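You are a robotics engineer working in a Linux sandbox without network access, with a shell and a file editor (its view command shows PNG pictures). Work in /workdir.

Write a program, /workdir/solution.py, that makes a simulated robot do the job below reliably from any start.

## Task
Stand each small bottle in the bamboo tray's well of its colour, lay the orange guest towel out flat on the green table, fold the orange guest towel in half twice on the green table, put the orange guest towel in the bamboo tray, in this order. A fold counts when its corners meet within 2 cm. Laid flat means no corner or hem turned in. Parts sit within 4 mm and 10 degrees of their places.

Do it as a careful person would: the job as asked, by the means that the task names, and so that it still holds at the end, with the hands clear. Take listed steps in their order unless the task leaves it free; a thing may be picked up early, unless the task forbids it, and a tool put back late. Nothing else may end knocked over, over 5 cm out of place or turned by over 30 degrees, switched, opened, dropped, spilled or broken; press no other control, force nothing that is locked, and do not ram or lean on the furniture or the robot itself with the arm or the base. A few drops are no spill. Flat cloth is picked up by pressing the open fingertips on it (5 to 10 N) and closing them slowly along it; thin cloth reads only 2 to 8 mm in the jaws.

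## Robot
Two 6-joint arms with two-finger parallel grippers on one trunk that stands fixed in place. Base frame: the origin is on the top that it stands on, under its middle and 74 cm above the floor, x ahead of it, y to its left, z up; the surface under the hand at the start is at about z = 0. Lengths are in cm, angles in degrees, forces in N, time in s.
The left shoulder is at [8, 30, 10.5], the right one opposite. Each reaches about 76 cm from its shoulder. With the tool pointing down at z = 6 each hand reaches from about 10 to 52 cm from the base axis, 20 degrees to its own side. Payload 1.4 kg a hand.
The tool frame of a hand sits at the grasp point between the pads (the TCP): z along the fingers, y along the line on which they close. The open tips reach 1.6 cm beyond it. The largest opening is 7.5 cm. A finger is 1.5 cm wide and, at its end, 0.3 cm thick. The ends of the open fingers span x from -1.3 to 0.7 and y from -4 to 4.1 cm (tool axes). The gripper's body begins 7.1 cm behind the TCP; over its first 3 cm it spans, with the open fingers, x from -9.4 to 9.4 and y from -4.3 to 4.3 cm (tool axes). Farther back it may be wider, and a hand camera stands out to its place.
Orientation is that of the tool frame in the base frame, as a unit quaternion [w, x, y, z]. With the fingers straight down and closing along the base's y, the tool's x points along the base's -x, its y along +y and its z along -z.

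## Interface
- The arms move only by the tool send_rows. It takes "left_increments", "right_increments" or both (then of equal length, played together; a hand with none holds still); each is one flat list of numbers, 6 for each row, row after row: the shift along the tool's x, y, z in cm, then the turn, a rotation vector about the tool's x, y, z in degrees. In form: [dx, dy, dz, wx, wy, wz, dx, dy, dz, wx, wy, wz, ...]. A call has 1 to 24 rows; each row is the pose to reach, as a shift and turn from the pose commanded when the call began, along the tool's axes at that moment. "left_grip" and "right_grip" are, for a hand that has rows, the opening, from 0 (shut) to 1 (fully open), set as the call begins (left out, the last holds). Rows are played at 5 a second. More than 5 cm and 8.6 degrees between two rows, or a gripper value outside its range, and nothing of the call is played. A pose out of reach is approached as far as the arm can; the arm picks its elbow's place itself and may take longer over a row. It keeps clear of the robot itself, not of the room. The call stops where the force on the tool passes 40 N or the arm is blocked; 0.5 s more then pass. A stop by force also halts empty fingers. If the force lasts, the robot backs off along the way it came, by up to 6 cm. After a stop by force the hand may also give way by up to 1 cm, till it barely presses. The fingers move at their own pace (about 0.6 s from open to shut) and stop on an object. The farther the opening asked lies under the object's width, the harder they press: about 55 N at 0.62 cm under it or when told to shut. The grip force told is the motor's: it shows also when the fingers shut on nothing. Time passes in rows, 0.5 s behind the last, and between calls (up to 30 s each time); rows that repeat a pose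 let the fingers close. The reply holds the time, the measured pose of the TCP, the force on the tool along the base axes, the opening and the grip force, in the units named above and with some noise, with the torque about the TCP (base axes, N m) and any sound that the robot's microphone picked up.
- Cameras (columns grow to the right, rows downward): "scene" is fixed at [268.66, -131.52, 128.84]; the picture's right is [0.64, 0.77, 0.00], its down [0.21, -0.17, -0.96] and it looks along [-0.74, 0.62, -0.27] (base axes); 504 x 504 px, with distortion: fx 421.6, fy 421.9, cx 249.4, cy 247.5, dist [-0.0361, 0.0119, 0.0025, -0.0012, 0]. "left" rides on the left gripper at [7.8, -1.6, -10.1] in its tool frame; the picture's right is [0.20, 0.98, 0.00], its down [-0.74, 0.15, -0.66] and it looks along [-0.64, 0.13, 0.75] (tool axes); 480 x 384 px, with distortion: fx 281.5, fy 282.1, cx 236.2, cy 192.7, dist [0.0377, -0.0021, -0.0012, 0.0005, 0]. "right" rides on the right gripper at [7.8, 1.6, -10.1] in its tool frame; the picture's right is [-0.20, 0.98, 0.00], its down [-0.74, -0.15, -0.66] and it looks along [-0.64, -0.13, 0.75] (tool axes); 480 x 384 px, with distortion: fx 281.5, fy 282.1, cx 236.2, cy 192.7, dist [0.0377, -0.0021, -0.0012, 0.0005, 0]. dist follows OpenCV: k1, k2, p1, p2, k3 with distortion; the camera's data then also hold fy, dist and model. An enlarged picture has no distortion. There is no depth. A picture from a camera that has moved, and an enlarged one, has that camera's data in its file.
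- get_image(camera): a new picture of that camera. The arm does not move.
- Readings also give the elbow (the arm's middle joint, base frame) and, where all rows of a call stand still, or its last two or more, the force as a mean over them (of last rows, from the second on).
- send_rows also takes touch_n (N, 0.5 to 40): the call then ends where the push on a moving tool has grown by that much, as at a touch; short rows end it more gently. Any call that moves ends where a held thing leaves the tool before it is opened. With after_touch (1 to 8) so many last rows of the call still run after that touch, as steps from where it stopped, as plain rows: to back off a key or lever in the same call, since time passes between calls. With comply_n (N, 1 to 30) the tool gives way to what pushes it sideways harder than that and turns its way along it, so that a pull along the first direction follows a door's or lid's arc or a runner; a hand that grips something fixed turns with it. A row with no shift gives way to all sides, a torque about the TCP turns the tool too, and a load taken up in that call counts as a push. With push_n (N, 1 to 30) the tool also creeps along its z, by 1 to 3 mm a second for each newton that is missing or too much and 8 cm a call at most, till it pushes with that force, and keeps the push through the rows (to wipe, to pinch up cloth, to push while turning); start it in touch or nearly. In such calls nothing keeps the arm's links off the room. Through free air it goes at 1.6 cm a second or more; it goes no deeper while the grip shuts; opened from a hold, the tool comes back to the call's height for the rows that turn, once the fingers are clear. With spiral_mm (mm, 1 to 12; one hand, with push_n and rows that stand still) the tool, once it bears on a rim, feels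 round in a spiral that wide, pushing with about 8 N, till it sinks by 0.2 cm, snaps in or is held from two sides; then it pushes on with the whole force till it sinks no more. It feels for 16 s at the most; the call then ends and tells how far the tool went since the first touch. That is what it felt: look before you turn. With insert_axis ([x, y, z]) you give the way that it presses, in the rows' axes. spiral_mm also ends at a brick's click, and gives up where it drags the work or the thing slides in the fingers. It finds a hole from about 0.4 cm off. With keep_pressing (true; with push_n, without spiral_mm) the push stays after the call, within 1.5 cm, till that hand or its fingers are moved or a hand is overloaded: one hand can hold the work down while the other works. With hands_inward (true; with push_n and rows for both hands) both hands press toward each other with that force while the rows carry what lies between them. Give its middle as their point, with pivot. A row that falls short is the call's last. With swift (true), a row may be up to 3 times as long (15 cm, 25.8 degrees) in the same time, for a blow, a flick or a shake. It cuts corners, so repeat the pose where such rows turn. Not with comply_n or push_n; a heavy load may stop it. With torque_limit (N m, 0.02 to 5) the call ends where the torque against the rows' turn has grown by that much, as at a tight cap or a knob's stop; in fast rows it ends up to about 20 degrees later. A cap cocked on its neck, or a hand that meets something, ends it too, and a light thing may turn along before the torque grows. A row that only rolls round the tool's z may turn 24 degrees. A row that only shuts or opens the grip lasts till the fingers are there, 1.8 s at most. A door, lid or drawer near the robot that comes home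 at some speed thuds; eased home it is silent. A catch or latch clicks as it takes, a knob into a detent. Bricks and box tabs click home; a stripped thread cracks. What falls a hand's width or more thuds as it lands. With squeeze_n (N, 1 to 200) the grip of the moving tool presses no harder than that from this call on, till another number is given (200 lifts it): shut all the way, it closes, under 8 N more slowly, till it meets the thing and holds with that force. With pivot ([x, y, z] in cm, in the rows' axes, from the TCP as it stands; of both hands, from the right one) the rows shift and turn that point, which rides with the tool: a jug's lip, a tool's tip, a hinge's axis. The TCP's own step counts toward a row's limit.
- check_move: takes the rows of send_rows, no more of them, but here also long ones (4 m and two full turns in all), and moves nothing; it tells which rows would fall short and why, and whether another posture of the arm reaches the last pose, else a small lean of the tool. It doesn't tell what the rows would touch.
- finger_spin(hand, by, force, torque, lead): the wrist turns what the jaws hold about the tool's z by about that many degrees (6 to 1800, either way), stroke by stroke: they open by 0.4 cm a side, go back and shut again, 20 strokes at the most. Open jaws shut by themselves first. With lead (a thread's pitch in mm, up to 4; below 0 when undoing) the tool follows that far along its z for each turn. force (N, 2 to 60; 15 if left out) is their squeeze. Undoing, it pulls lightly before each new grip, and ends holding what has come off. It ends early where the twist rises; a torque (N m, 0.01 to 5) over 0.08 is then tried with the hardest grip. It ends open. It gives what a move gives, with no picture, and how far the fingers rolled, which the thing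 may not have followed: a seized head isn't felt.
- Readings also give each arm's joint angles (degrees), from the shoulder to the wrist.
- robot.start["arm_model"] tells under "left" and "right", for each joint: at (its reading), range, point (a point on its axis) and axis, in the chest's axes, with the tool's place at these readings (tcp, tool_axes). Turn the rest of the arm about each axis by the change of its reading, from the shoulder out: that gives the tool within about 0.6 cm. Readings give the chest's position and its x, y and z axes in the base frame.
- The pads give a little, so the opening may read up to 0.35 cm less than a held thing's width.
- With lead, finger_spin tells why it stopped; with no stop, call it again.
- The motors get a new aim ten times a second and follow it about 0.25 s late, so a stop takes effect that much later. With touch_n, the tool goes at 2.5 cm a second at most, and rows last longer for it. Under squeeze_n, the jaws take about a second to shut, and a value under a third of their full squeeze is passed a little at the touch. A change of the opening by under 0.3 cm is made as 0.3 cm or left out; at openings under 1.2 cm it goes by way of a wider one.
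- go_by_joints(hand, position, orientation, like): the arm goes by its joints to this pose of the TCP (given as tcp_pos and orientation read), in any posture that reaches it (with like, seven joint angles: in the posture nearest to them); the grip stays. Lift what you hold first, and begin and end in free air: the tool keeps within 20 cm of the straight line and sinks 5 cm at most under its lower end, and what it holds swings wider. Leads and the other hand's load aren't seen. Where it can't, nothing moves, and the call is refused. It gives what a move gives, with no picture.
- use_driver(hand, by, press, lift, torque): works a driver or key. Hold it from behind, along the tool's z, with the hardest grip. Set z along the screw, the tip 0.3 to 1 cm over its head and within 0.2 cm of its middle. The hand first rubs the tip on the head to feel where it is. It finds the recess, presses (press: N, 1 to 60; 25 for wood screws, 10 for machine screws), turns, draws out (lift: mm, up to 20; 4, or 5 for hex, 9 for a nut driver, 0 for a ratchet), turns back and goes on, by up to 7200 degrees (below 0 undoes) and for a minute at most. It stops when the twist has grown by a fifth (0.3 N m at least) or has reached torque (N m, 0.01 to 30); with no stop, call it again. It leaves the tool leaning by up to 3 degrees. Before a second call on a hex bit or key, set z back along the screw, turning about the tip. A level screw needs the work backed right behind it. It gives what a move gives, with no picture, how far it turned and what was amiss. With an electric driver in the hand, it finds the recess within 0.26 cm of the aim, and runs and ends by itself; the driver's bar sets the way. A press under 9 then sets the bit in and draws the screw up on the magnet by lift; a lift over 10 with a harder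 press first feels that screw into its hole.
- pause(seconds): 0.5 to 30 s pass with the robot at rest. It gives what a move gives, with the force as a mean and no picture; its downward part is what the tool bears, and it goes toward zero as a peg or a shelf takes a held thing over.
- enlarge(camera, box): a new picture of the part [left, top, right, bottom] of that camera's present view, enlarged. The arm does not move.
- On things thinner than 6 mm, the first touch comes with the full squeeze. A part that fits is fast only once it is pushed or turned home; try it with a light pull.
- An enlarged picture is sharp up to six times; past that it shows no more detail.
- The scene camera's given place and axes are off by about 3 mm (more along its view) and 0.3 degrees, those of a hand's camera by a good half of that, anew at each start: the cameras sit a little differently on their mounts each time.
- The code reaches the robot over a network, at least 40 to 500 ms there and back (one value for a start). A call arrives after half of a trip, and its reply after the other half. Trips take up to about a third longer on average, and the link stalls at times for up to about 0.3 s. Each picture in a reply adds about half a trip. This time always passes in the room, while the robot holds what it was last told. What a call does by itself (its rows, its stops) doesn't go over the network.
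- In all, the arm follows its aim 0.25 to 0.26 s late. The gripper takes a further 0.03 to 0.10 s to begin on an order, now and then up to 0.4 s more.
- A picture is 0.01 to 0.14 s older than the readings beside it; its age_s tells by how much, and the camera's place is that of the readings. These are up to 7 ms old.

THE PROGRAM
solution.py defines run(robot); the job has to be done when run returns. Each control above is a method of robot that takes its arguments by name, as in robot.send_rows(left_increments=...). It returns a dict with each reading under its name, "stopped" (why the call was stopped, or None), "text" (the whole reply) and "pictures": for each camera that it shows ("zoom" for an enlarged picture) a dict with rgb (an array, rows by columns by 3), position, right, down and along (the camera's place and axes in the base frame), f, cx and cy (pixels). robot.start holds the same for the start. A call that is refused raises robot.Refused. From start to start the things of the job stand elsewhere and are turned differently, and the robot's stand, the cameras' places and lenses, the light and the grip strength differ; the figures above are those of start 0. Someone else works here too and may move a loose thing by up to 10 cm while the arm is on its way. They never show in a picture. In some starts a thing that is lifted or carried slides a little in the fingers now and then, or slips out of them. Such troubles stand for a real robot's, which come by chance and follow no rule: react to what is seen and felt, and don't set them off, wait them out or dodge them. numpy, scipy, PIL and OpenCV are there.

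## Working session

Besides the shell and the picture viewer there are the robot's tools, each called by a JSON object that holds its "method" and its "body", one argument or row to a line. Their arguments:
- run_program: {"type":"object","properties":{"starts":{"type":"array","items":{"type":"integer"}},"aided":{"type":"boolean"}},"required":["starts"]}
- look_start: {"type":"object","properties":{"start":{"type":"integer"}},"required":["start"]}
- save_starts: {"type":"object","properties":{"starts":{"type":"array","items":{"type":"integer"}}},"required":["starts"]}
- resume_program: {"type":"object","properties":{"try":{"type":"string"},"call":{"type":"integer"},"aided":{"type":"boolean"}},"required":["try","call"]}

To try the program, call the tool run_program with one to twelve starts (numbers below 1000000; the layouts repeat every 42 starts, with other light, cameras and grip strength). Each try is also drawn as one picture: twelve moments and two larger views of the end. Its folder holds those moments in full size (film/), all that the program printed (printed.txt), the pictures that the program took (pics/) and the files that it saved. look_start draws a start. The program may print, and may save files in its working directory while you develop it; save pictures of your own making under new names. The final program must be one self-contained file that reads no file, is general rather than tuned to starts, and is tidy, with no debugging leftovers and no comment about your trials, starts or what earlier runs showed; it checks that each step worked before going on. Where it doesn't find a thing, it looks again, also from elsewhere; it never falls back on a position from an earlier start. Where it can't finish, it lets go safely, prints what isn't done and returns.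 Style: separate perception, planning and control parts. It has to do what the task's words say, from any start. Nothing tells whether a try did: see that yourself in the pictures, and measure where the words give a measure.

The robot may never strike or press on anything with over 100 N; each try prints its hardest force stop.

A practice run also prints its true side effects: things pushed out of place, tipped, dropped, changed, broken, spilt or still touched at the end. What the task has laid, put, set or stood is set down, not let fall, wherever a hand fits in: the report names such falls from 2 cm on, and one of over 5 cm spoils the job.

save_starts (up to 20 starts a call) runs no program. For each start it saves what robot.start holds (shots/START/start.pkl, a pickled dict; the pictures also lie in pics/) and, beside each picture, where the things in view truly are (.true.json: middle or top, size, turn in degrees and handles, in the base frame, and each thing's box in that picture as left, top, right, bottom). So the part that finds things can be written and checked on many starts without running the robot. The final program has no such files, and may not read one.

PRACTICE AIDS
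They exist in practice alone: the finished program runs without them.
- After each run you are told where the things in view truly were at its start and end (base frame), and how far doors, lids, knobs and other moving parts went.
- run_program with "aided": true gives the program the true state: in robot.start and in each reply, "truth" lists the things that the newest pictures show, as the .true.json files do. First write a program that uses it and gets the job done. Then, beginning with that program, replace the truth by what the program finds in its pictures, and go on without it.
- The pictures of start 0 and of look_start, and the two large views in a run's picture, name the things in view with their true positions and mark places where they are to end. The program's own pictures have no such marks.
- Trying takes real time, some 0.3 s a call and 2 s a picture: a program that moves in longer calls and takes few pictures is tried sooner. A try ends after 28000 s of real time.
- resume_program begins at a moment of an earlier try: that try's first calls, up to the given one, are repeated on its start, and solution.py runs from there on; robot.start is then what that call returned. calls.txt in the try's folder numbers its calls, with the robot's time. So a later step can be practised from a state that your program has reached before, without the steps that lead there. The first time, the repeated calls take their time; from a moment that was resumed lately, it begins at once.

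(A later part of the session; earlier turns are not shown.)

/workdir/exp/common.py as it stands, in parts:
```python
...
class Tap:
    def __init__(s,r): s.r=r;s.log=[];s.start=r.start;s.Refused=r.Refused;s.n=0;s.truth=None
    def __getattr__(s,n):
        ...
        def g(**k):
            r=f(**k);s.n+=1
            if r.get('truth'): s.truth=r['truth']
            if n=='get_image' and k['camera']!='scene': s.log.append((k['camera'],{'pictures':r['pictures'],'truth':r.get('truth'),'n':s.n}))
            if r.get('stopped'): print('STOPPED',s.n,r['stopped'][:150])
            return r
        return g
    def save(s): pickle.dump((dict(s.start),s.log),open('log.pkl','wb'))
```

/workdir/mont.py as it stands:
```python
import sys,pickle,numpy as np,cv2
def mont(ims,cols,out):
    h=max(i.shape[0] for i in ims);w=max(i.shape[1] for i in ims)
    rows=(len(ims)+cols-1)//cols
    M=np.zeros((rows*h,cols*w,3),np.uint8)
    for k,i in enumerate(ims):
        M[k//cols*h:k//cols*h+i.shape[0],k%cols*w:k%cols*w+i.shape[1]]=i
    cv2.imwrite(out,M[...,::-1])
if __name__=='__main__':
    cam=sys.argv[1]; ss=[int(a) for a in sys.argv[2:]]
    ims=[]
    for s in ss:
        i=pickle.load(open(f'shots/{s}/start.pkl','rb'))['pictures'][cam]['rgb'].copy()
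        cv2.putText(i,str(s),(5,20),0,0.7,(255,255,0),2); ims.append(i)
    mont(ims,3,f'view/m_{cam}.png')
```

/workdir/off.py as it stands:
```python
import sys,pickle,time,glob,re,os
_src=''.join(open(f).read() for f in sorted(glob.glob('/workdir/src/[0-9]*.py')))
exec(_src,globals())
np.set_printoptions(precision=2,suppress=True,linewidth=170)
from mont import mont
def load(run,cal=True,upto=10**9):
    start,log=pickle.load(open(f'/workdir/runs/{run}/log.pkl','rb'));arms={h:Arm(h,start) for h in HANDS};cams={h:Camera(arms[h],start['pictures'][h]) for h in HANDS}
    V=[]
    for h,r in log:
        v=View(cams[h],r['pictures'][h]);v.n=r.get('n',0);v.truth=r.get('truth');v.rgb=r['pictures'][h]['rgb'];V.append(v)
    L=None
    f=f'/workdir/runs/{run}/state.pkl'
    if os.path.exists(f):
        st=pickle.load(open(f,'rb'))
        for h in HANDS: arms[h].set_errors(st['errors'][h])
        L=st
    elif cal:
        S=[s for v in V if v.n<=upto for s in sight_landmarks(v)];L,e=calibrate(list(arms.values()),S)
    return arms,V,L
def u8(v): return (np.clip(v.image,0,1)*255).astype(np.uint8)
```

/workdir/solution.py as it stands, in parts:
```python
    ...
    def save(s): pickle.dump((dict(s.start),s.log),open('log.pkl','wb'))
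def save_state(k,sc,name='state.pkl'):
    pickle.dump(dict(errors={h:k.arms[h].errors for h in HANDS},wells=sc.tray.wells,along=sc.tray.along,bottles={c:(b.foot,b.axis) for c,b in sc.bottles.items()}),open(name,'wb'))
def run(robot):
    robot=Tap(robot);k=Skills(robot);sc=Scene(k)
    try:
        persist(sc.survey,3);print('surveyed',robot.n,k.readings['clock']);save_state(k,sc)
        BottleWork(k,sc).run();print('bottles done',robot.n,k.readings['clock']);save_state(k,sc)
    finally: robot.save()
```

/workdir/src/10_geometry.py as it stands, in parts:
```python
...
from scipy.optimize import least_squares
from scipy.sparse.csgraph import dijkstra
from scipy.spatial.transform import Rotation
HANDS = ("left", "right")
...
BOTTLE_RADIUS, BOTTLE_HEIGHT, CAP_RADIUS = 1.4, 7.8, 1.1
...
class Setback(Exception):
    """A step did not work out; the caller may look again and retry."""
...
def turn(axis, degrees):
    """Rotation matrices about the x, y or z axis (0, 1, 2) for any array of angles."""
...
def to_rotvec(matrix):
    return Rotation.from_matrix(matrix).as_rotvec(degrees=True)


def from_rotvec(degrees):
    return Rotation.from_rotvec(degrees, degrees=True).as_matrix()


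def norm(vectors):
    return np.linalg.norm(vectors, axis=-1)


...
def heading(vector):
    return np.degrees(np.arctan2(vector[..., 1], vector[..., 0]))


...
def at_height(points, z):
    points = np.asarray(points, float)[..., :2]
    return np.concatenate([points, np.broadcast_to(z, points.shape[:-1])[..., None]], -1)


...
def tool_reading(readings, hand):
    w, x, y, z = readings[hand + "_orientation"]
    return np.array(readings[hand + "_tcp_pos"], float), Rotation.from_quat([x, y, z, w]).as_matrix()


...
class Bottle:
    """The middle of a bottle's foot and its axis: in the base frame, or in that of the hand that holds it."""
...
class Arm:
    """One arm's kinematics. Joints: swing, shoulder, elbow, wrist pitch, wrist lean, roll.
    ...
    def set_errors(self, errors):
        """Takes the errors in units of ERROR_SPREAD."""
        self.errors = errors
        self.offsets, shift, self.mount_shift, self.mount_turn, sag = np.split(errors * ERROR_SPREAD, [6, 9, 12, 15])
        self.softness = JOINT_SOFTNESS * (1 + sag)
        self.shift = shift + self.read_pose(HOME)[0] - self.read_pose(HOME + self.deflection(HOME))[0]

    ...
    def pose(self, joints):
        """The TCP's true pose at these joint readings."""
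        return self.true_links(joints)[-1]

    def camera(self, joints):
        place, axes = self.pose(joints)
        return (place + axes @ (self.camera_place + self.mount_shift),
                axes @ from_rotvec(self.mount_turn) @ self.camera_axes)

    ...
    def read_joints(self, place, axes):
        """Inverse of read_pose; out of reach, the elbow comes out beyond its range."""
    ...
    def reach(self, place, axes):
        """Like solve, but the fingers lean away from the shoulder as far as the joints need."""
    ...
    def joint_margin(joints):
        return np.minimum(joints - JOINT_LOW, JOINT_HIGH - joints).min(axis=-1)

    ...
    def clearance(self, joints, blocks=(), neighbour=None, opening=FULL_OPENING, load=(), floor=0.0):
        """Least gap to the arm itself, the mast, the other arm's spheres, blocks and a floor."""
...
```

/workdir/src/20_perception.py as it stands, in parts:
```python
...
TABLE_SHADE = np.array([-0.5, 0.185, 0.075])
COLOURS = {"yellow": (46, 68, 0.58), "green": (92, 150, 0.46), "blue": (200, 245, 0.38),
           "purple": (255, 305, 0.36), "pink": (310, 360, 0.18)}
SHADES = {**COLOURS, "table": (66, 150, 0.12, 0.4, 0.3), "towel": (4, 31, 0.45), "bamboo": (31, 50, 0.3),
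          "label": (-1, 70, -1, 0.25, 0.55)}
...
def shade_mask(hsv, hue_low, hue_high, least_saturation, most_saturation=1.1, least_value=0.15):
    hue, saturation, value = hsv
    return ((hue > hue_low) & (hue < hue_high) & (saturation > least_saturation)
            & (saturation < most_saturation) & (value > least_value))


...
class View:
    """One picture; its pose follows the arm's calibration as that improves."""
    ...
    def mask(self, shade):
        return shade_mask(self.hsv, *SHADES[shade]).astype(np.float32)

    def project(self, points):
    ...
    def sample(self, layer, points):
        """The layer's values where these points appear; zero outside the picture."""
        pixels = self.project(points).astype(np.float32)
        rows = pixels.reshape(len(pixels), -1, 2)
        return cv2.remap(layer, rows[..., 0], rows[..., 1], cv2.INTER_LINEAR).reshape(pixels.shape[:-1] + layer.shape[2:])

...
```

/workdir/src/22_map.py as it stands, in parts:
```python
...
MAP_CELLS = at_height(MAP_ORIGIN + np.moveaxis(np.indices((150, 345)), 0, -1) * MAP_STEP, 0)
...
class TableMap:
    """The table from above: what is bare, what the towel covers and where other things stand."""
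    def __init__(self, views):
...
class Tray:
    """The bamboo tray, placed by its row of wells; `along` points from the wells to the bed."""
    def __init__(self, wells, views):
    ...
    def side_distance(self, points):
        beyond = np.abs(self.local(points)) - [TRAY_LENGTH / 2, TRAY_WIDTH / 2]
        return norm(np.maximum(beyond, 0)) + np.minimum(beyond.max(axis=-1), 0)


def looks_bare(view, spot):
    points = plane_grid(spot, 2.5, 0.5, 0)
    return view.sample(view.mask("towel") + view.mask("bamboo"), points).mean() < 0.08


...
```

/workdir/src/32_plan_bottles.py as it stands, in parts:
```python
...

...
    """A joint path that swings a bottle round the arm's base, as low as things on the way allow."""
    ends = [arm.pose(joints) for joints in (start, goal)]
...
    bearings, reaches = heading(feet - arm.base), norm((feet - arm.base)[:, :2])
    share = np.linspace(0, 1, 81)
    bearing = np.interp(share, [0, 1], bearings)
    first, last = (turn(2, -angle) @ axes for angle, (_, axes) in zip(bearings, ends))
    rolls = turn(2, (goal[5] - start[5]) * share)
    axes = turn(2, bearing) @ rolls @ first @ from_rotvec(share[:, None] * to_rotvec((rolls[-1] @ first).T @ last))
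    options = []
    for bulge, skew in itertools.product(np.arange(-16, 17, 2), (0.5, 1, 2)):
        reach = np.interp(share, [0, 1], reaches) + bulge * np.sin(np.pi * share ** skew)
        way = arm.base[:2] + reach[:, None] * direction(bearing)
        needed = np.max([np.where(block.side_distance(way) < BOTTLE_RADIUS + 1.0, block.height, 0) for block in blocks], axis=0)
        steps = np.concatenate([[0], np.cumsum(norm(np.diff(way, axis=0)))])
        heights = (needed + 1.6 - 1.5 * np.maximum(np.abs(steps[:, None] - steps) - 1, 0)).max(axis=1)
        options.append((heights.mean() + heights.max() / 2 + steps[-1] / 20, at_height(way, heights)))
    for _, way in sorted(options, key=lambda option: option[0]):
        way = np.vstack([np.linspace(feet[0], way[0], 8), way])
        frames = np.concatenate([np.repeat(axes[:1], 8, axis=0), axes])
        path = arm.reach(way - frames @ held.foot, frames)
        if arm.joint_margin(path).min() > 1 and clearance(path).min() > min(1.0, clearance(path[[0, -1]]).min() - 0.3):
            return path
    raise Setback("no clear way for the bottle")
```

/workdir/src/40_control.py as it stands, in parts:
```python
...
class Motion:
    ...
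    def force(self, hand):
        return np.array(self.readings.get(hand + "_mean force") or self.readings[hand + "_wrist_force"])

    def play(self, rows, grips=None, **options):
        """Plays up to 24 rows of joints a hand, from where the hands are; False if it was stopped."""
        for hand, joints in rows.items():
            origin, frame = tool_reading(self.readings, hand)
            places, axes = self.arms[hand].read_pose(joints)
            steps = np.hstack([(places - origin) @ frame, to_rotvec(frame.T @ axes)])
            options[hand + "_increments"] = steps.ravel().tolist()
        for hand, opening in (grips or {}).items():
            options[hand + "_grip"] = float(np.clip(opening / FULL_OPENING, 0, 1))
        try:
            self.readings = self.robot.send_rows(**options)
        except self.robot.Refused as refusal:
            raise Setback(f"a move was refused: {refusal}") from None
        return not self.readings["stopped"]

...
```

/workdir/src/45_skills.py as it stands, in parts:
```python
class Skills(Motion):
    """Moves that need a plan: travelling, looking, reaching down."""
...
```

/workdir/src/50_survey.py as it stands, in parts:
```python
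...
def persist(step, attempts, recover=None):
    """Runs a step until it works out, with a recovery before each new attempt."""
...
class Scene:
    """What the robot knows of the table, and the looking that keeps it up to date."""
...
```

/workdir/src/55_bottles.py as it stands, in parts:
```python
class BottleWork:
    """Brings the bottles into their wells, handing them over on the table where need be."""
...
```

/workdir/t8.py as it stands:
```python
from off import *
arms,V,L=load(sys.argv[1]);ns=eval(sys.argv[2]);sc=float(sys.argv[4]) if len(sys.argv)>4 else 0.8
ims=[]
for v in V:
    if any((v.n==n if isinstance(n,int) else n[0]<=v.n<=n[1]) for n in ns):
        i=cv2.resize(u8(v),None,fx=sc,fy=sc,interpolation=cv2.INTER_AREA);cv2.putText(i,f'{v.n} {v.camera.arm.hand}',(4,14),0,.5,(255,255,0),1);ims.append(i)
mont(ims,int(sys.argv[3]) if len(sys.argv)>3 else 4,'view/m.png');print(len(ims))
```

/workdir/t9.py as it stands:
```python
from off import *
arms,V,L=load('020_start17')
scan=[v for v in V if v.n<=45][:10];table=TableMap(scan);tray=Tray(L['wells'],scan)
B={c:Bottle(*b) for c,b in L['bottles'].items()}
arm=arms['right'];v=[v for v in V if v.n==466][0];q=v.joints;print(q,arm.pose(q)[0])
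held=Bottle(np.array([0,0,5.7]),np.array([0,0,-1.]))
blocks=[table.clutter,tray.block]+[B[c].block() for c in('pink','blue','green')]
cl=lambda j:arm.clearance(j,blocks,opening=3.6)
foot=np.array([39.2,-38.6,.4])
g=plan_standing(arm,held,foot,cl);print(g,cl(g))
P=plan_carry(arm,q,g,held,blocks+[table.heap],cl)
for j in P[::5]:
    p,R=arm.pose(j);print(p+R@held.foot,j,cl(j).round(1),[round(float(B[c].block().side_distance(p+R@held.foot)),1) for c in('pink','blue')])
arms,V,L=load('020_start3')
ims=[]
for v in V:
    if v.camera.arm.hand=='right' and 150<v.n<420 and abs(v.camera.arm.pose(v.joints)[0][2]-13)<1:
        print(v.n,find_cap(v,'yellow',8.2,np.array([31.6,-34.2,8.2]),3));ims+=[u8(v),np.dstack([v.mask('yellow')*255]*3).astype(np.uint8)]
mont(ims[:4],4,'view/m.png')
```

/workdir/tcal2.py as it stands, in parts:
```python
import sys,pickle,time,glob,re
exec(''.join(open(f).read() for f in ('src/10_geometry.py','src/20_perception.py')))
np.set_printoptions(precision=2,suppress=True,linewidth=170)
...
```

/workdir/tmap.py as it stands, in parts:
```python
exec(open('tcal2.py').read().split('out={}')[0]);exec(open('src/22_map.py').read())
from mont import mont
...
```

View /workdir/view/m.png

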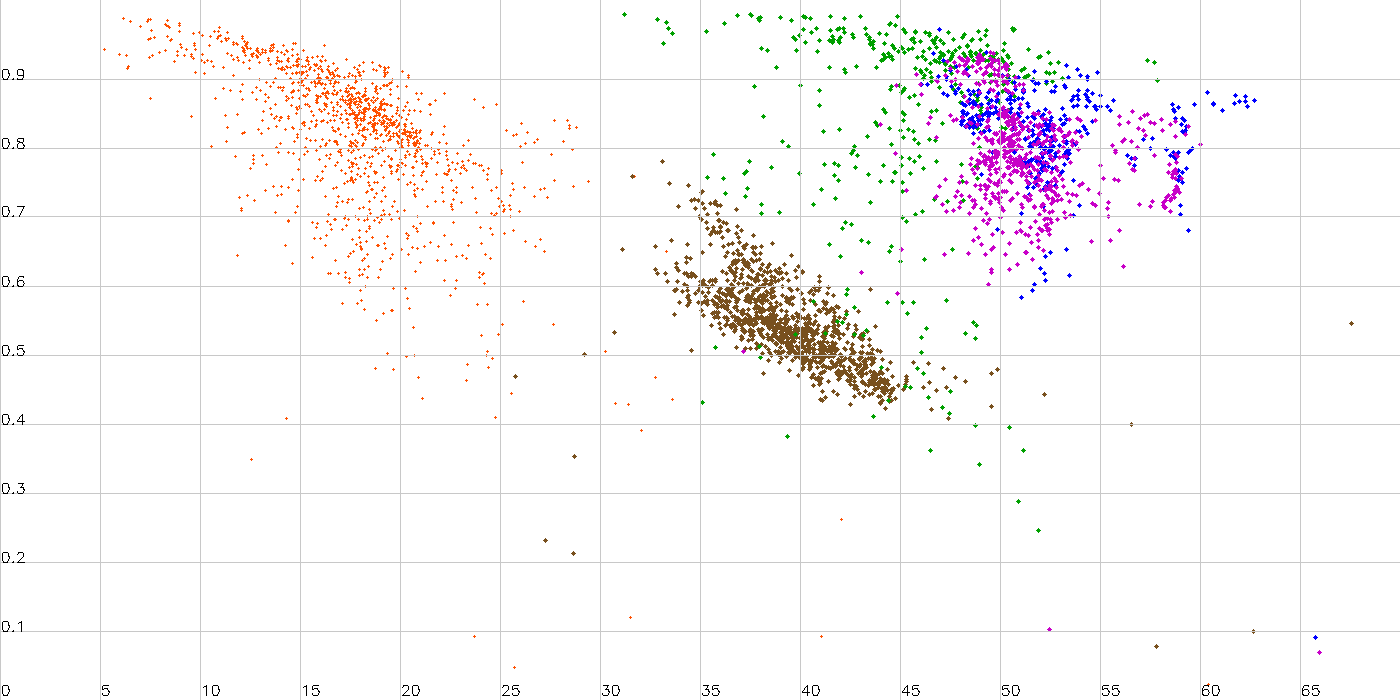

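```bash
cd /workdir; python3 - <<'EOF'
p='src/20_perception.py';s=open(p).read()
s=s.replace('"yellow": (46, 68, 0.58)','"yellow": (33, 68, 0.56)').replace('"bamboo": (31, 50, 0.3)','"bamboo": (31, 52, 0.3)')
s=s.replace('''        return shade_mask(self.hsv, *SHADES[shade]).astype(np.float32)
''','''        mask = shade_mask(self.hsv, *SHADES[shade])
        if shade in ("yellow", "bamboo"):
            mask &= (self.hsv[0] + 45 * self.hsv[1] > 74) == (shade == "yellow")
        return mask.astype(np.float32)
''')
open(p,'w').write(s)
p='src/22_map.py';s=open(p).read()
s=s.replace('''    return view.sample(view.mask("towel") + view.mask("bamboo"), points).mean() < 0.08''','''    return view.sample(view.mask("towel") + view.mask("bamboo") / 5, points).mean() < 0.08''')
open(p,'w').write(s)
p='src/32_plan_bottles.py';s=open(p).read()
s=s[:s.index('def plan_carry')]+'''def cheapest_way(cells, costs, start, goal, count=120):
    """A smooth line of evenly spaced points through a grid of costs."""
    index = np.arange(costs.size).reshape(costs.shape)[2:-2, 2:-2].ravel()
    steps = [(i, j) for i in range(-2, 3) for j in range(-2, 3) if np.gcd(i, j) == 1]
    targets = np.array([index + i * costs.shape[1] + j for i, j in steps])
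    weights = norm(np.array(steps))[:, None] * (costs.ravel()[index] + costs.ravel()[targets])
    graph = csr_matrix((weights.ravel(), (np.tile(index, len(steps)), targets.ravel())), (costs.size, costs.size))
    points = cells.reshape(-1, 3)[:, :2]
    route, last = [norm(points - start[:2]).argmin()], norm(points - goal[:2]).argmin()
    previous = dijkstra(graph, indices=last, return_predecessors=True)[1]
    while previous[route[-1]] >= 0:
        route.append(previous[route[-1]])
    way = np.vstack([start[:2], points[route[1:-1]], goal[:2]])
    for _ in range(4):
        way[1:-1] = (way[:-2] + 2 * way[1:-1] + way[2:]) / 4
    lengths = np.concatenate([[0], np.cumsum(norm(np.diff(way, axis=0)) + 1e-9)])
    return np.column_stack([np.interp(np.linspace(0, lengths[-1], count), lengths, values) for values in way.T])


def plan_carry(arm, start, goal, held, blocks, clearance):
    """A joint path that takes a bottle round what stands in its way, and over low things."""
    ends = [arm.pose(joints) for joints in (start, goal)]
    feet = np.array([place + axes @ held.foot for place, axes in ends])
    cells = MAP_CELLS[::2, ::2]
    reaches = norm((cells - arm.base)[..., :2])
    costs = 1 + 3 * (np.maximum(18 - reaches, 0) + np.maximum(reaches - 46, 0) + np.maximum(18 - norm(cells), 0))
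    for block in blocks:
        costs += block.height ** 2 / 4 * np.clip((5 - block.side_distance(cells)) / 3, 0, 1) ** 2
    way = cheapest_way(cells, costs, *feet)
    needed = np.max([np.where(block.side_distance(way) < BOTTLE_RADIUS + 0.9, block.height, 0) for block in blocks], axis=0)
    heights = (needed + 1.6 - 0.8 * np.maximum(norm(way[:, None] - way) - 1.5, 0)).max(axis=1)
    bearings, share = heading(way - arm.base[:2]), np.linspace(0, 1, len(way))
    first, last = turn(2, -bearings[0]) @ ends[0][1], turn(2, -bearings[-1]) @ ends[1][1]
    rolls = turn(2, (goal[5] - start[5]) * share)
    axes = turn(2, bearings) @ rolls @ first @ from_rotvec(share[:, None] * to_rotvec((rolls[-1] @ first).T @ last))
    axes = np.concatenate([np.repeat(axes[:1], 8, axis=0), axes])
    for extra in (0, 1.5, 3, 5, 7):
        line = np.vstack([np.linspace(feet[0], [*way[0], heights[0] + extra], 8), at_height(way, heights + extra)])
        path = arm.reach(line - axes @ held.foot, axes)
        if arm.joint_margin(path).min() > 1 and clearance(path).min() > min(1.0, clearance(path[[0, -1]]).min() - 0.3):
            return path
    raise Setback("no clear way for the bottle")
'''
open(p,'w').write(s)
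p='src/10_geometry.py';s=open(p).read()
s=s.replace('from scipy.sparse.csgraph','from scipy.sparse import csr_matrix\nfrom scipy.sparse.csgraph');open(p,'w').write(s)
p='exp/common.py';s=open(p).read()
s=s.replace("s.n=0;s.truth=None","s.n=0;s.truth=None;s.trace=[]")
s=s.replace("            if r.get('stopped'): print('STOPPED',s.n,r['stopped'][:150])","            if 'clock' in r: s.trace.append((s.n,n,k,{a:b for a,b in r.items() if a not in('pictures','truth','text')}))\n            if r.get('stopped') and 'sank and' not in r['stopped']: print('STOPPED',s.n,r['stopped'][:90])")
s=s.replace("def save(s): pickle.dump((dict(s.start),s.log),open('log.pkl','wb'))","def save(s): pickle.dump((dict(s.start),s.log),open('log.pkl','wb'));pickle.dump(s.trace,open('trace.pkl','wb'))")
s+='''
def save_state(k,sc,name='state.pkl'):
    pickle.dump(dict(errors={h:k.arms[h].errors for h in HANDS},wells=sc.tray.wells,along=sc.tray.along,bottles={c:(b.foot,b.axis) for c,b in sc.bottles.items()}),open(name,'wb'))
def restore(robot,run):
    """Skills and Scene of an earlier run, for a resumed program"""
    start,log=pickle.load(open(f'/workdir/runs/{run}/log.pkl','rb'));st=pickle.load(open(f'/workdir/runs/{run}/state.pkl','rb'))
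    now=robot.pause(seconds=0.5);robot.start=start;k=Skills(robot);k.readings=now
    for h in HANDS:k.arms[h].set_errors(st['errors'][h])
    sc=Scene(k);scan=[View(k.cameras[h],r['pictures'][h]) for h,r in log[:10]]
    sc.table=TableMap(scan);sc.tray=Tray(st['wells'],scan);sc.tray.__init__(st['wells'],scan);sc.bottles={c:Bottle(*b) for c,b in st['bottles'].items()}
    save_state(k,sc);return k,sc
def guarded(f):
    def run(robot):
        import traceback
        robot=Tap(robot)
        try: f(robot)
        except Exception as e: print('FAILED',robot.n,repr(e),[f'{t.name}:{t.lineno}' for t in traceback.extract_tb(e.__traceback__)][1:])
        finally: robot.save()
    return run
'''
open(p,'w').write(s)
EOF
cat > exp/e5.py <<'EOF'
@guarded
def run(robot):
    k=Skills(robot);sc=Scene(k)
    persist(sc.survey,3);print('surveyed',robot.n,k.readings['clock']);save_state(k,sc)
    BottleWork(k,sc).run();print('bottles done',robot.n,k.readings['clock']);save_state(k,sc)
EOF
python3 t9.py | head -32; ./build.sh exp/common.py exp/e5.py
```

```text
[65.57 31.59 76.89 74.74 -1.66  1.13] [20.08  2.97  7.05]
[-15.44  29.15  82.83  71.25  -1.51 -17.42] 1.6554670657831492
[20.1   2.96  1.35] [65.57 31.59 76.89 74.74 -1.66  1.13] 3.7 [39.5, 42.4]
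[20.1   2.96  1.53] [65.57 31.55 76.54 75.13 -1.66  1.13] 3.7 [39.5, 42.4]
[20.46  2.2   1.6 ] [64.5  30.27 78.36 74.6  -1.66  0.85] 3.7 [38.6, 41.6]
[21.38  0.29  1.6 ] [61.7  27.32 82.86 73.09 -1.65  0.17] 3.7 [36.5, 39.5]
[22.28 -1.63  1.6 ] [58.69 24.62 86.85 71.83 -1.64 -0.52] 3.7 [34.4, 37.4]
[23.11 -3.58  1.6 ] [55.54 22.05 90.53 70.75 -1.64 -1.22] 3.7 [32.3, 35.3]
[23.76 -5.59  1.6 ] [52.36 19.37 94.25 69.74 -1.63 -1.91] 3.7 [30.2, 33.4]
[24.1  -7.68  1.6 ] [49.27 16.39 98.23 68.76 -1.63 -2.59] 3.7 [28.2, 31.5]
[24.62 -9.74  1.6 ] [ 45.69  13.94 101.4   68.07  -1.62  -3.3 ] 3.7 [26.2, 29.7]
[ 25.41 -11.7    1.6 ] [ 41.56  12.3  103.46  67.67  -1.61  -4.06] 3.7 [24.1, 27.7]
[ 26.28 -13.63   1.6 ] [ 37.18  11.12 104.91  67.42  -1.61  -4.84] 3.7 [22.0, 25.7]
[ 27.11 -15.58   1.6 ] [ 32.64  10.18 106.04  67.24  -1.6   -5.64] 3.7 [20.0, 23.8]
[ 27.75 -17.6    1.6 ] [ 28.05   9.17 107.25  67.05  -1.59  -6.46] 3.7 [17.9, 21.9]
[ 27.98 -19.7    1.6 ] [ 23.51   7.62 109.05  66.82  -1.59  -7.26] 3.7 [16.2, 20.5]
[ 28.   -21.82   1.6 ] [ 18.86   5.97 110.93  66.61  -1.58  -8.08] 3.7 [14.6, 19.3]
[ 28.   -23.94   1.6 ] [ 13.95   4.62 112.42  66.48  -1.57  -8.93] 3.7 [13.2, 18.2]
[ 28.   -26.05   1.6 ] [  8.81   3.62 113.5   66.41  -1.57  -9.8 ] 3.7 [12.0, 17.4]
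[ 28.   -28.17   1.6 ] [  3.52   3.02 114.15  66.37  -1.56 -10.69] 3.7 [11.0, 16.7]
[ 28.01 -30.29   1.6 ] [ -1.84   2.83 114.34  66.36  -1.55 -11.6 ] 3.7 [10.3, 16.3]
[ 28.26 -32.39   1.6 ] [ -7.05   3.56 113.57  66.4   -1.55 -12.52] 3.3 [9.8, 15.9]
[ 29.16 -34.3    3.05] [-11.32   5.3  108.31  69.89  -1.54 -13.4 ] 3.7 [9.0, 15.1]
[ 30.58 -35.85   4.2 ] [-14.15   8.51 102.01  72.94  -1.53 -14.22] 3.7 [7.9, 13.9]
[ 32.34 -37.03   4.2 ] [-15.69  12.73  96.94  73.75  -1.53 -14.99] 3.7 [6.7, 12.5]
[ 34.24 -37.96   4.2 ] [-16.52  17.19  91.21  74.96  -1.52 -15.73] 3.3 [5.8, 11.1]
[ 36.25 -38.61   4.2 ] [-16.71  21.85  84.85  76.6   -1.51 -16.45] 2.6 [5.0, 9.7]
[ 38.35 -38.72   4.2 ] [-15.96  26.6   78.    78.66  -1.51 -17.14] 2.2 [4.4, 8.0]
203 [ 31.54 -34.28   8.2 ]
256 [ 31.5  -34.27   8.2 ]
306 [ 31.51 -34.3    8.2 ]
358 [ 31.52 -34.33   8.2 ]
```

{"method": "run_program", "body": {
  "starts": [32,39,17,26],
  "aided": true
}}

```text
start 32: the program ran to its end; ended at 553 s after 252 calls; force stops 0; side effects: none; picture: runs/021_start32/film.png
truly, at the start (base frame, cm): bamboo tray middle [28.9, 11.1, 1.3], turned 83.0 degrees; small hand cream bottle middle [41.3, -43.8, 4.3], turned 66.0 degrees; small bath foam bottle middle [47.2, -53.2, 4.3], turned 66.0 degrees; small shower gel bottle middle [46.9, -46.3, 4.3], turned 66.0 degrees; small sun lotion bottle middle [35.9, -48.1, 4.3], turned 66.0 degrees; small pillow mist bottle middle [41.5, -50.7, 4.3], turned 66.0 degrees; orange guest towel middle [40.5, -17.4, 2.0], its own corners [[37.7, -26.3, 0.3], [45.3, -14.3, 0.3], [49.2, -9.1, 2.8], [32.4, -25.0, 0.3]], 27% lying open; green table top [28.0, -15.0, 0.0], turned 90.0 degrees; bamboo tray top [31.6, 10.7, 0.6], turned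 83.0 degrees; small grey tray middle [42.8, -47.9, 0.7], turned 66.0 degrees
truly, at the end (base frame, cm): bamboo tray middle [28.9, 11.1, 1.3], turned 83.0 degrees; small hand cream bottle middle [14.0, 4.7, 4.5], turned 156.0 degrees; small bath foam bottle middle [14.6, 8.9, 4.5], turned 81.0 degrees; small shower gel bottle middle [15.1, 13.0, 4.5], turned 130.0 degrees; small sun lotion bottle middle [15.7, 17.0, 4.5], turned -149.0 degrees; small pillow mist bottle middle [16.1, 21.1, 4.5], turned -174.0 degrees; orange guest towel middle [40.5, -17.4, 2.0], its own corners [[37.7, -26.3, 0.3], [45.3, -14.3, 0.3], [49.2, -9.1, 2.8], [32.4, -25.0, 0.3]], 27% lying open; green table top [28.0, -15.0, 0.0], turned 90.0 degrees; bamboo tray top [31.5, 10.7, 0.6], turned 83.0 degrees; small grey tray middle [42.8, -47.9, 0.7], turned 66.0 degrees
surveyed 109 203.6
bottles done 252 552.6

start 39: the program ran to its end; ended at 1898 s after 1001 calls; force stops 3, the hardest at 42 N; side effects: none; picture: runs/021_start39/film.png
truly, at the start (base frame, cm): bamboo tray middle [24.2, 58.1, 1.3], turned 78.0 degrees; small hand cream bottle middle [28.0, -8.3, 4.3], turned 107.0 degrees; small bath foam bottle middle [38.7, -11.5, 4.3], turned 107.0 degrees; small shower gel bottle middle [33.9, -6.5, 4.3], turned 107.0 degrees; small sun lotion bottle middle [26.8, -15.1, 4.3], turned 107.0 degrees; small pillow mist bottle middle [32.7, -13.3, 4.3], turned 107.0 degrees; orange guest towel middle [35.5, 17.6, 2.0], its own corners [[32.7, 8.7, 0.3], [40.3, 20.7, 0.3], [44.2, 25.9, 2.8], [27.4, 10.0, 0.3]], 27% lying open; green table top [23.0, 20.0, 0.0], turned 90.0 degrees; bamboo tray top [26.8, 57.5, 0.6], turned 78.0 degrees; small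 grey tray middle [31.8, -10.3, 0.7], turned 107.0 degrees
truly, at the end (base frame, cm): bamboo tray middle [16.3, 60.0, 1.3], turned 78.0 degrees; small hand cream bottle middle [28.0, -8.3, 4.3], turned 107.0 degrees; small bath foam bottle middle [16.2, 10.0, 1.4], turned -162.0 degrees; orange guest towel middle [35.5, 17.6, 2.1], its own corners [[32.7, 8.7, 0.3], [40.3, 20.7, 0.3], [44.2, 25.9, 2.8], [27.4, 10.0, 0.3]], 27% lying open; green table top [23.0, 20.0, 0.0], turned 90.0 degrees; bamboo tray top [18.9, 59.4, 0.6], turned 78.0 degrees; small grey tray middle [31.8, -10.3, 0.7], turned 107.0 degrees
surveyed 109 192.6
Trying again: the yellow bottle does not go into its well.
Trying again: the left hand can't get there.
Trying again: the left hand can't get there.
Trying again: the left hand can't get there.
STOPPED 434 stopped in row 1 (left hand): the force on the tool passed its limit at 40 N (the readings
Trying again: the jaws missed the yellow bottle.
STOPPED 570 stopped in row 3 (left hand): the force on the tool passed its limit at 41 N (the readings
STOPPED 576 stopped in row 3 (left hand): the force on the tool passed its limit at 42 N (the readings
Trying again: the green bottle does not go into its well.
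Trying again: the jaws missed the green bottle.
Trying again: the right hand can't get there.
Trying again: the jaws missed the green bottle.
Trying again: the jaws missed the green bottle.
Trying again: the jaws missed the green bottle.
FAILED 1001 Setback("the right hand can't get there") ['run:1408', 'run:1330', 'persist:1053', '<lambda>:1330', 'bring:1304', 'pick_with_either:1295', 'pick:1204', 'plan_bottle_grip:836', 'best_posture:823']

start 17: the program ran to its end; ended at 647 s after 303 calls; force stops 0; side effects: none; picture: runs/021_start17/film.png
truly, at the start (base frame, cm): bamboo tray middle [39.7, 30.5, 1.3], turned 91.0 degrees; small hand cream bottle middle [39.3, -33.1, 4.3], turned 93.0 degrees; small bath foam bottle middle [48.9, -38.8, 4.3], turned 93.0 degrees; small shower gel bottle middle [45.5, -32.8, 4.3], turned 93.0 degrees; small sun lotion bottle middle [36.5, -39.5, 4.3], turned 93.0 degrees; small pillow mist bottle middle [42.7, -39.1, 4.3], turned 93.0 degrees; orange guest towel middle [40.5, -2.4, 2.0], its own corners [[37.7, -11.3, 0.3], [45.3, 0.7, 0.3], [49.2, 5.9, 2.8], [32.4, -10.0, 0.3]], 27% lying open; green table top [28.0, 0.0, 0.0], turned 90.0 degrees; bamboo tray top [42.4, 30.6, 0.6], turned 91.0 degrees; small grey tray middle [42.6, -36.0, 0.7], turned 93.0 degrees
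truly, at the end (base frame, cm): bamboo tray middle [39.7, 30.5, 1.3], turned 91.0 degrees; small hand cream bottle middle [26.0, 22.2, 4.5], turned 173.0 degrees; small bath foam bottle middle [26.0, 26.2, 4.5], turned -90.0 degrees; small shower gel bottle middle [25.8, 30.5, 4.5], turned 118.0 degrees; small sun lotion bottle middle [25.8, 34.5, 4.5], turned -157.0 degrees; small pillow mist bottle middle [25.8, 38.5, 4.5], turned -137.0 degrees; orange guest towel middle [40.5, -2.4, 2.0], its own corners [[37.7, -11.3, 0.3], [45.3, 0.7, 0.3], [49.2, 5.9, 2.8], [32.4, -10.0, 0.3]], 27% lying open; green table top [28.0, 0.0, 0.0], turned 90.0 degrees; bamboo tray top [42.4, 30.6, 0.6], turned 91.0 degrees; small grey tray middle [42.6, -36.0, 0.7], turned 93.0 degrees
surveyed 110 192.8
STOPPED 194 stopped in row 20 (right hand): the held thing left the tool; the commanded pose is now th
Trying again: the green bottle did not get there.
bottles done 303 646.5

start 26: the program ran to its end; ended at 522 s after 242 calls; force stops 0; side effects: none; picture: runs/021_start26/film.png
truly, at the start (base frame, cm): bamboo tray middle [36.6, 25.8, 1.3], turned 94.0 degrees; small hand cream bottle middle [32.5, -37.8, 4.3], turned 89.0 degrees; small bath foam bottle middle [41.7, -44.1, 4.3], turned 89.0 degrees; small shower gel bottle middle [38.7, -37.8, 4.3], turned 89.0 degrees; small sun lotion bottle middle [29.3, -43.9, 4.3], turned 89.0 degrees; small pillow mist bottle middle [35.5, -44.0, 4.3], turned 89.0 degrees; orange guest towel middle [35.5, -12.4, 2.0], its own corners [[32.7, -21.3, 0.3], [40.3, -9.3, 0.3], [44.2, -4.1, 2.8], [27.4, -20.0, 0.3]], 27% lying open; green table top [23.0, -10.0, 0.0], turned 90.0 degrees; bamboo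 tray top [39.3, 26.0, 0.6], turned 94.0 degrees; small grey tray middle [35.5, -40.9, 0.7], turned 89.0 degrees
truly, at the end (base frame, cm): bamboo tray middle [36.6, 25.8, 1.3], turned 94.0 degrees; small hand cream bottle middle [23.4, 16.7, 4.5], turned -177.0 degrees; small bath foam bottle middle [23.0, 20.9, 4.5], turned -171.0 degrees; small shower gel bottle middle [22.7, 24.9, 4.5], turned 133.0 degrees; small sun lotion bottle middle [22.5, 29.1, 4.5], turned -155.0 degrees; small pillow mist bottle middle [22.1, 33.0, 4.5], turned -147.0 degrees; orange guest towel middle [35.5, -12.4, 2.0], its own corners [[32.7, -21.3, 0.3], [40.3, -9.3, 0.3], [44.2, -4.1, 2.8], [27.4, -20.0, 0.3]], 27% lying open; green table top [23.0, -10.0, 0.0], turned 90.0 degrees; bamboo tray top [39.3, 26.0, 0.6], turned 94.0 degrees; small grey tray middle [35.5, -40.9, 0.7], turned 89.0 degrees
surveyed 109 190.8
bottles done 242 522.4
```

```bash
cd /workdir; cat > t7.py <<'EOF'
from off import *
run=sys.argv[1]
arms,V,L=load(run)
last={}
for v in V:
    T={o['name'].replace('small ','').replace(' bottle',''):np.round(o['centre'],1).tolist() for o in v.truth or [] if ('bottle' in o['name'] or 'tray' in o['name']) and 'centre' in o}
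    for n in T:
        if n in last and norm(np.array(T[n])-last[n])>0.6: print(v.n,v.camera.arm.hand[0],n,last[n],'->',T[n])
    last={**last,**T}
EOF
cat > tr.py <<'EOF'
from off import *
run=sys.argv[1];a,b=int(sys.argv[2]),int(sys.argv[3])
start,log=pickle.load(open(f'runs/{run}/log.pkl','rb'));arms={h:Arm(h,start) for h in HANDS};st=pickle.load(open(f'runs/{run}/state.pkl','rb'))
for h in HANDS:arms[h].set_errors(st['errors'][h])
for n,name,k,r in pickle.load(open(f'runs/{run}/trace.pkl','rb')):
    if a<=n<=b:
        o={x:y for x,y in k.items() if 'incr' not in x}
        for h in HANDS:
            if h+'_increments' in k:
                q=arms[h].read_joints(*tool_reading(r,h));p,R=arms[h].pose(q)
                print(n,h[0],f"rows {len(k[h+'_increments'])//6}",'p',p.round(2),'q',q.round(0).astype(int),'F',np.round(r.get(h+'_mean force') or r[h+'_wrist_force'],1),'w',r[h+'_width'],{x.replace('left_','').replace('right_',''):round(y,2) for x,y in o.items()} or '',(r['stopped'] or '')[25:70])
EOF
python3 t7.py 021_start39; python3 tr.py 021_start39 150 175
```

```text
115 r pillow mist [32.7, -13.3, 4.3] -> [19.1, 2.8, 5.3]
122 l pillow mist [19.1, 2.8, 5.3] -> [19.0, 3.0, 3.9]
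128 l pillow mist [19.0, 3.0, 3.9] -> [12.3, 69.7, 8.3]
135 l pillow mist [12.3, 69.7, 8.3] -> [12.4, 68.9, 4.5]
142 r sun lotion [26.8, -15.1, 4.3] -> [19.1, 2.9, 5.4]
149 l sun lotion [19.1, 2.9, 5.4] -> [18.9, 3.0, 3.9]
156 l bamboo tray [24.2, 58.1, 1.3] -> [22.1, 58.9, 1.3]
156 l sun lotion [18.9, 3.0, 3.9] -> [12.7, 63.9, 5.1]
156 l pillow mist [12.4, 68.9, 4.5] -> [10.5, 69.9, 4.5]
181 l bamboo tray [22.1, 58.9, 1.3] -> [16.8, 59.7, 1.3]
181 l sun lotion [12.7, 63.9, 5.1] -> [22.3, 0.5, 1.4]
181 l pillow mist [10.5, 69.9, 4.5] -> [4.9, 70.4, 4.5]
507 l sun lotion [22.1, 0.3, 1.4] -> [17.3, 10.9, 6.1]
514 l sun lotion [17.3, 10.9, 6.1] -> [17.8, 11.5, 3.9]
520 l sun lotion [17.8, 11.5, 3.9] -> [4.0, 66.8, 8.0]
527 l sun lotion [4.0, 66.8, 8.0] -> [4.0, 66.3, 4.5]
537 l shower gel [33.9, -6.5, 4.3] -> [3.2, 62.7, 7.9]
546 l shower gel [3.2, 62.7, 7.9] -> [3.2, 62.4, 4.5]
554 r bath foam [38.7, -11.5, 4.3] -> [16.0, 10.1, 5.1]
561 l bath foam [16.0, 10.1, 5.1] -> [16.1, 10.0, 3.9]
567 l bamboo tray [16.8, 59.7, 1.3] -> [16.3, 60.3, 1.3]
567 l bath foam [16.1, 10.0, 3.9] -> [2.4, 59.4, 6.5]
567 l shower gel [3.2, 62.4, 4.5] -> [2.8, 63.5, 4.5]
567 l sun lotion [4.1, 66.3, 4.5] -> [3.9, 67.4, 4.5]
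567 l pillow mist [4.9, 70.4, 4.5] -> [4.8, 71.4, 4.5]
591 l bath foam [2.4, 59.4, 6.5] -> [16.2, 10.0, 1.4]
150 l rows 7 p [18.76  3.14  5.83] q [-67  15 102  59  -1   0] F [ 0.  -0.9 -0.1] w 4.76  
151 l rows 3 p [18.59  3.09  5.57] q [-67  15 103  58  -1   0] F [-0.4  1.7 -0.8] w 4.76  
152 l rows 4 p [18.6   3.07  5.59] q [-67  15 102  58  -1   0] F [ 0.2 -0.1  0. ] w 2.66 {'grip': 0.0} 
153 l rows 15 p [25.89 33.84  7.24] q [ 12  -8 123  60  -2  -2] F [-0.5  0.1 -0.8] w 2.66  
154 l rows 15 p [12.13 64.99  9.83] q [84 29 74 74 -3  0] F [ 2.6 -6.7 -1.1] w 2.24  
155 l rows 3 p [11.74 65.62 10.3 ] q [84 29 72 75 -2 -1] F [ 1.8 -0.2  0. ] w 2.24  
157 l rows 5 p [10.2  66.24  9.62] q [87 31 71 74 -4 -3] F [ 5.5  0.4 11.8] w 2.23  
158 l rows 3 p [10.14 66.21  9.41] q [87 31 71 74 -4 -4] F [ 4.9  1.5 24.1] w 2.23  
159 l rows 3 p [10.07 66.18  9.07] q [87 31 72 74 -4 -4] F [ 5.8  1.9 30.7] w 2.23  
160 l rows 3 p [10.05 66.24  8.84] q [87 31 72 73 -3 -4] F [ 6.4  1.3 32.8] w 2.2  
161 l rows 12 p [ 8.65 67.08  9.84] q [86 33 68 76  4 -6] F [ 4.4 -1.5 12.6] w 2.21 {'push_n': 6, 'spiral_mm': 4} 
162 l rows 3 p [ 8.36 66.86  9.67] q [87 31 71 73  1 -6] F [ 2.5  2.1 23. ] w 2.21  
163 l rows 3 p [ 8.62 66.61  9.12] q [87 31 72 73  1 -5] F [-0.6  1.3 28.9] w 2.21  
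164 l rows 3 p [ 8.74 66.61  9.02] q [87 31 71 73  0 -5] F [-4.1  2.4 32.7] w 2.21  
165 l rows 3 p [ 8.82 66.64  9.  ] q [87 31 71 73  0 -5] F [-4.1  1.5 33. ] w 2.21  
166 l rows 12 p [ 9.05 66.9   9.66] q [89 30 71 73 -5 -5] F [-0.3  0.4  8.3] w 2.21 {'push_n': 6, 'spiral_mm': 8} 
167 l rows 3 p [ 9.07 66.91  9.68] q [89 30 71 73 -5 -4] F [-1.8 -1.7  5.1] w 2.21  
168 l rows 18 p [22.88 41.84  9.28] q [ 38  -9 119  64  -3  -5] F [-1.2 -0.2  0.1] w 2.06  
169 l rows 18 p [18.62  3.18  7.24] q [-67  14 100  62  -2   0] F [-0.8  2.  -0.3] w 2.06  
170 l rows 3 p [18.63  3.09  6.4 ] q [-67  15 101  60  -2   0] F [ 1.1 -0.6 -0.6] w 2.05  
171 l rows 8 p [18.54  3.19  5.87] q [-67  15 102  59  -2   0] F [-0.   0.1  2.6] w 2.05 {'push_n': 4} 
172 l rows 3 p [18.56  3.11  5.76] q [-67  15 102  59  -2   0] F [ 0.3 -0.1  1.3] w 4.85 {'grip': 0.64} 
173 l rows 4 p [18.53  3.08 12.89] q [-67  13  88  74  -2   0] F [-0.5  0.2 -0.8] w 4.85  
174 l rows 3 p [18.54  3.07 12.89] q [-67  13  88  74  -2   0] F [ 0.4  0.  -0.8] w 4.85 {'grip': 0.65} 
175 l rows 15 p [27.79 39.6  18.2 ] q [25 -5 95 80  0  0] F [1.9 1.  1.8] w 7.5 {'grip': 1.0} 
```

```bash
cd /workdir; python3 t8.py 021_start39 '[128,135,156,520,537,567,554,(640,652)]' 4 0.9; python3 tr.py 021_start39 562 570;  python3 tr.py 021_start39 430 435; python3 tr.py 021_start17 192 195; python3 t7.py 021_start17 | grep bath
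```

```text
9
562 l rows 7 p [15.93 10.01  5.71] q [-67   0 120  57  -2   0] F [-0.2  0.5  0.3] w 4.8  
563 l rows 4 p [15.94 10.02  5.72] q [-67   0 120  57  -2   0] F [-0.5  0.5  0.9] w 2.65 {'grip': 0.0} 
564 l rows 15 p [22.56 37.33  7.15] q [ 25 -12 127  61  -2  -7] F [-0.6 -0.5 -1.7] w 2.63  
565 l rows 15 p [ 2.53 58.54 10.21] q [ 99  15  93  70  -1 -11] F [ 0.6 -1.8  2.4] w 2.63  
566 l rows 3 p [ 2.44 59.54 10.27] q [ 99  15  92  69  -2 -11] F [ 0.1 -0.2  0. ] w 2.63  
568 l rows 4 p [ 2.24 59.58  9.92] q [ 99  16  91  69  -2 -11] F [ 0.2  1.1 25.5] w 2.63  
569 l rows 3 p [ 2.08 59.56  9.43] q [100  17  91  69  -3 -12] F [-0.3  1.6 34. ] w 2.63  
570 l rows 3 p [ 2.12 59.35  9.9 ] q [100  17  91  70  -2 -12] F [-1.2  0.7 14.2] w 2.66  nd): the force on the tool passed its limit a
430 l rows 3 p [21.38  1.99  1.83] q [-58 -11 149  -6 -14 -10] F [ 0.   5.9 10.3] w 4.79  
431 l rows 3 p [21.41  2.02  1.75] q [-58 -11 149  -6 -14 -10] F [-3.1 11.9 16.3] w 4.8  
432 l rows 3 p [21.4   2.05  1.63] q [-58 -11 149  -6 -14 -10] F [-3.6 15.4 18.6] w 4.79  
433 l rows 3 p [21.44  2.04  1.73] q [-58 -11 149  -5 -14 -10] F [-2.7 14.3 17.8] w 4.79  
434 l rows 4 p [21.58  1.81  1.87] q [-58 -11 149  -6 -14 -10] F [-3.8 13.8 18.2] w 4.06 {'grip': 0.0} nd): the force on the tool passed its limit a
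435 l rows 3 p [21.63  1.83  1.89] q [-58 -11 149  -6 -14 -10] F [ 1.8 -0.8  1.4] w 4.74 {'grip': 0.64} 
192 r rows 7 p [ 49.13 -38.57   6.12] q [-11  44  58  71  -1  -2] F [ 1.5 -0.6  0.5] w 4.8  
193 r rows 4 p [ 49.13 -38.61   6.16] q [-11  43  58  71  -1  -2] F [-0.5  0.1  0.4] w 2.64 {'grip': 0.0} 
194 r rows 21 p [20.21  0.33  7.23] q [63 16 98 59 -1  2] F [-0.7 -2.4  0.4] w 0.0  hand): the held thing left the tool; the comm
195 r rows 3 p [20.18  0.35  7.24] q [63 16 98 59 -1  2] F [-0.1  0.  -0.2] w 4.75 {'grip': 0.64} 
202 l bath foam [48.9, -38.8, 4.3] -> [21.4, -4.9, 3.9]
270 l bath foam [21.4, -4.9, 3.9] -> [26.0, 26.1, 8.6]
276 l bath foam [26.0, 26.1, 8.6] -> [26.0, 26.2, 4.5]
```

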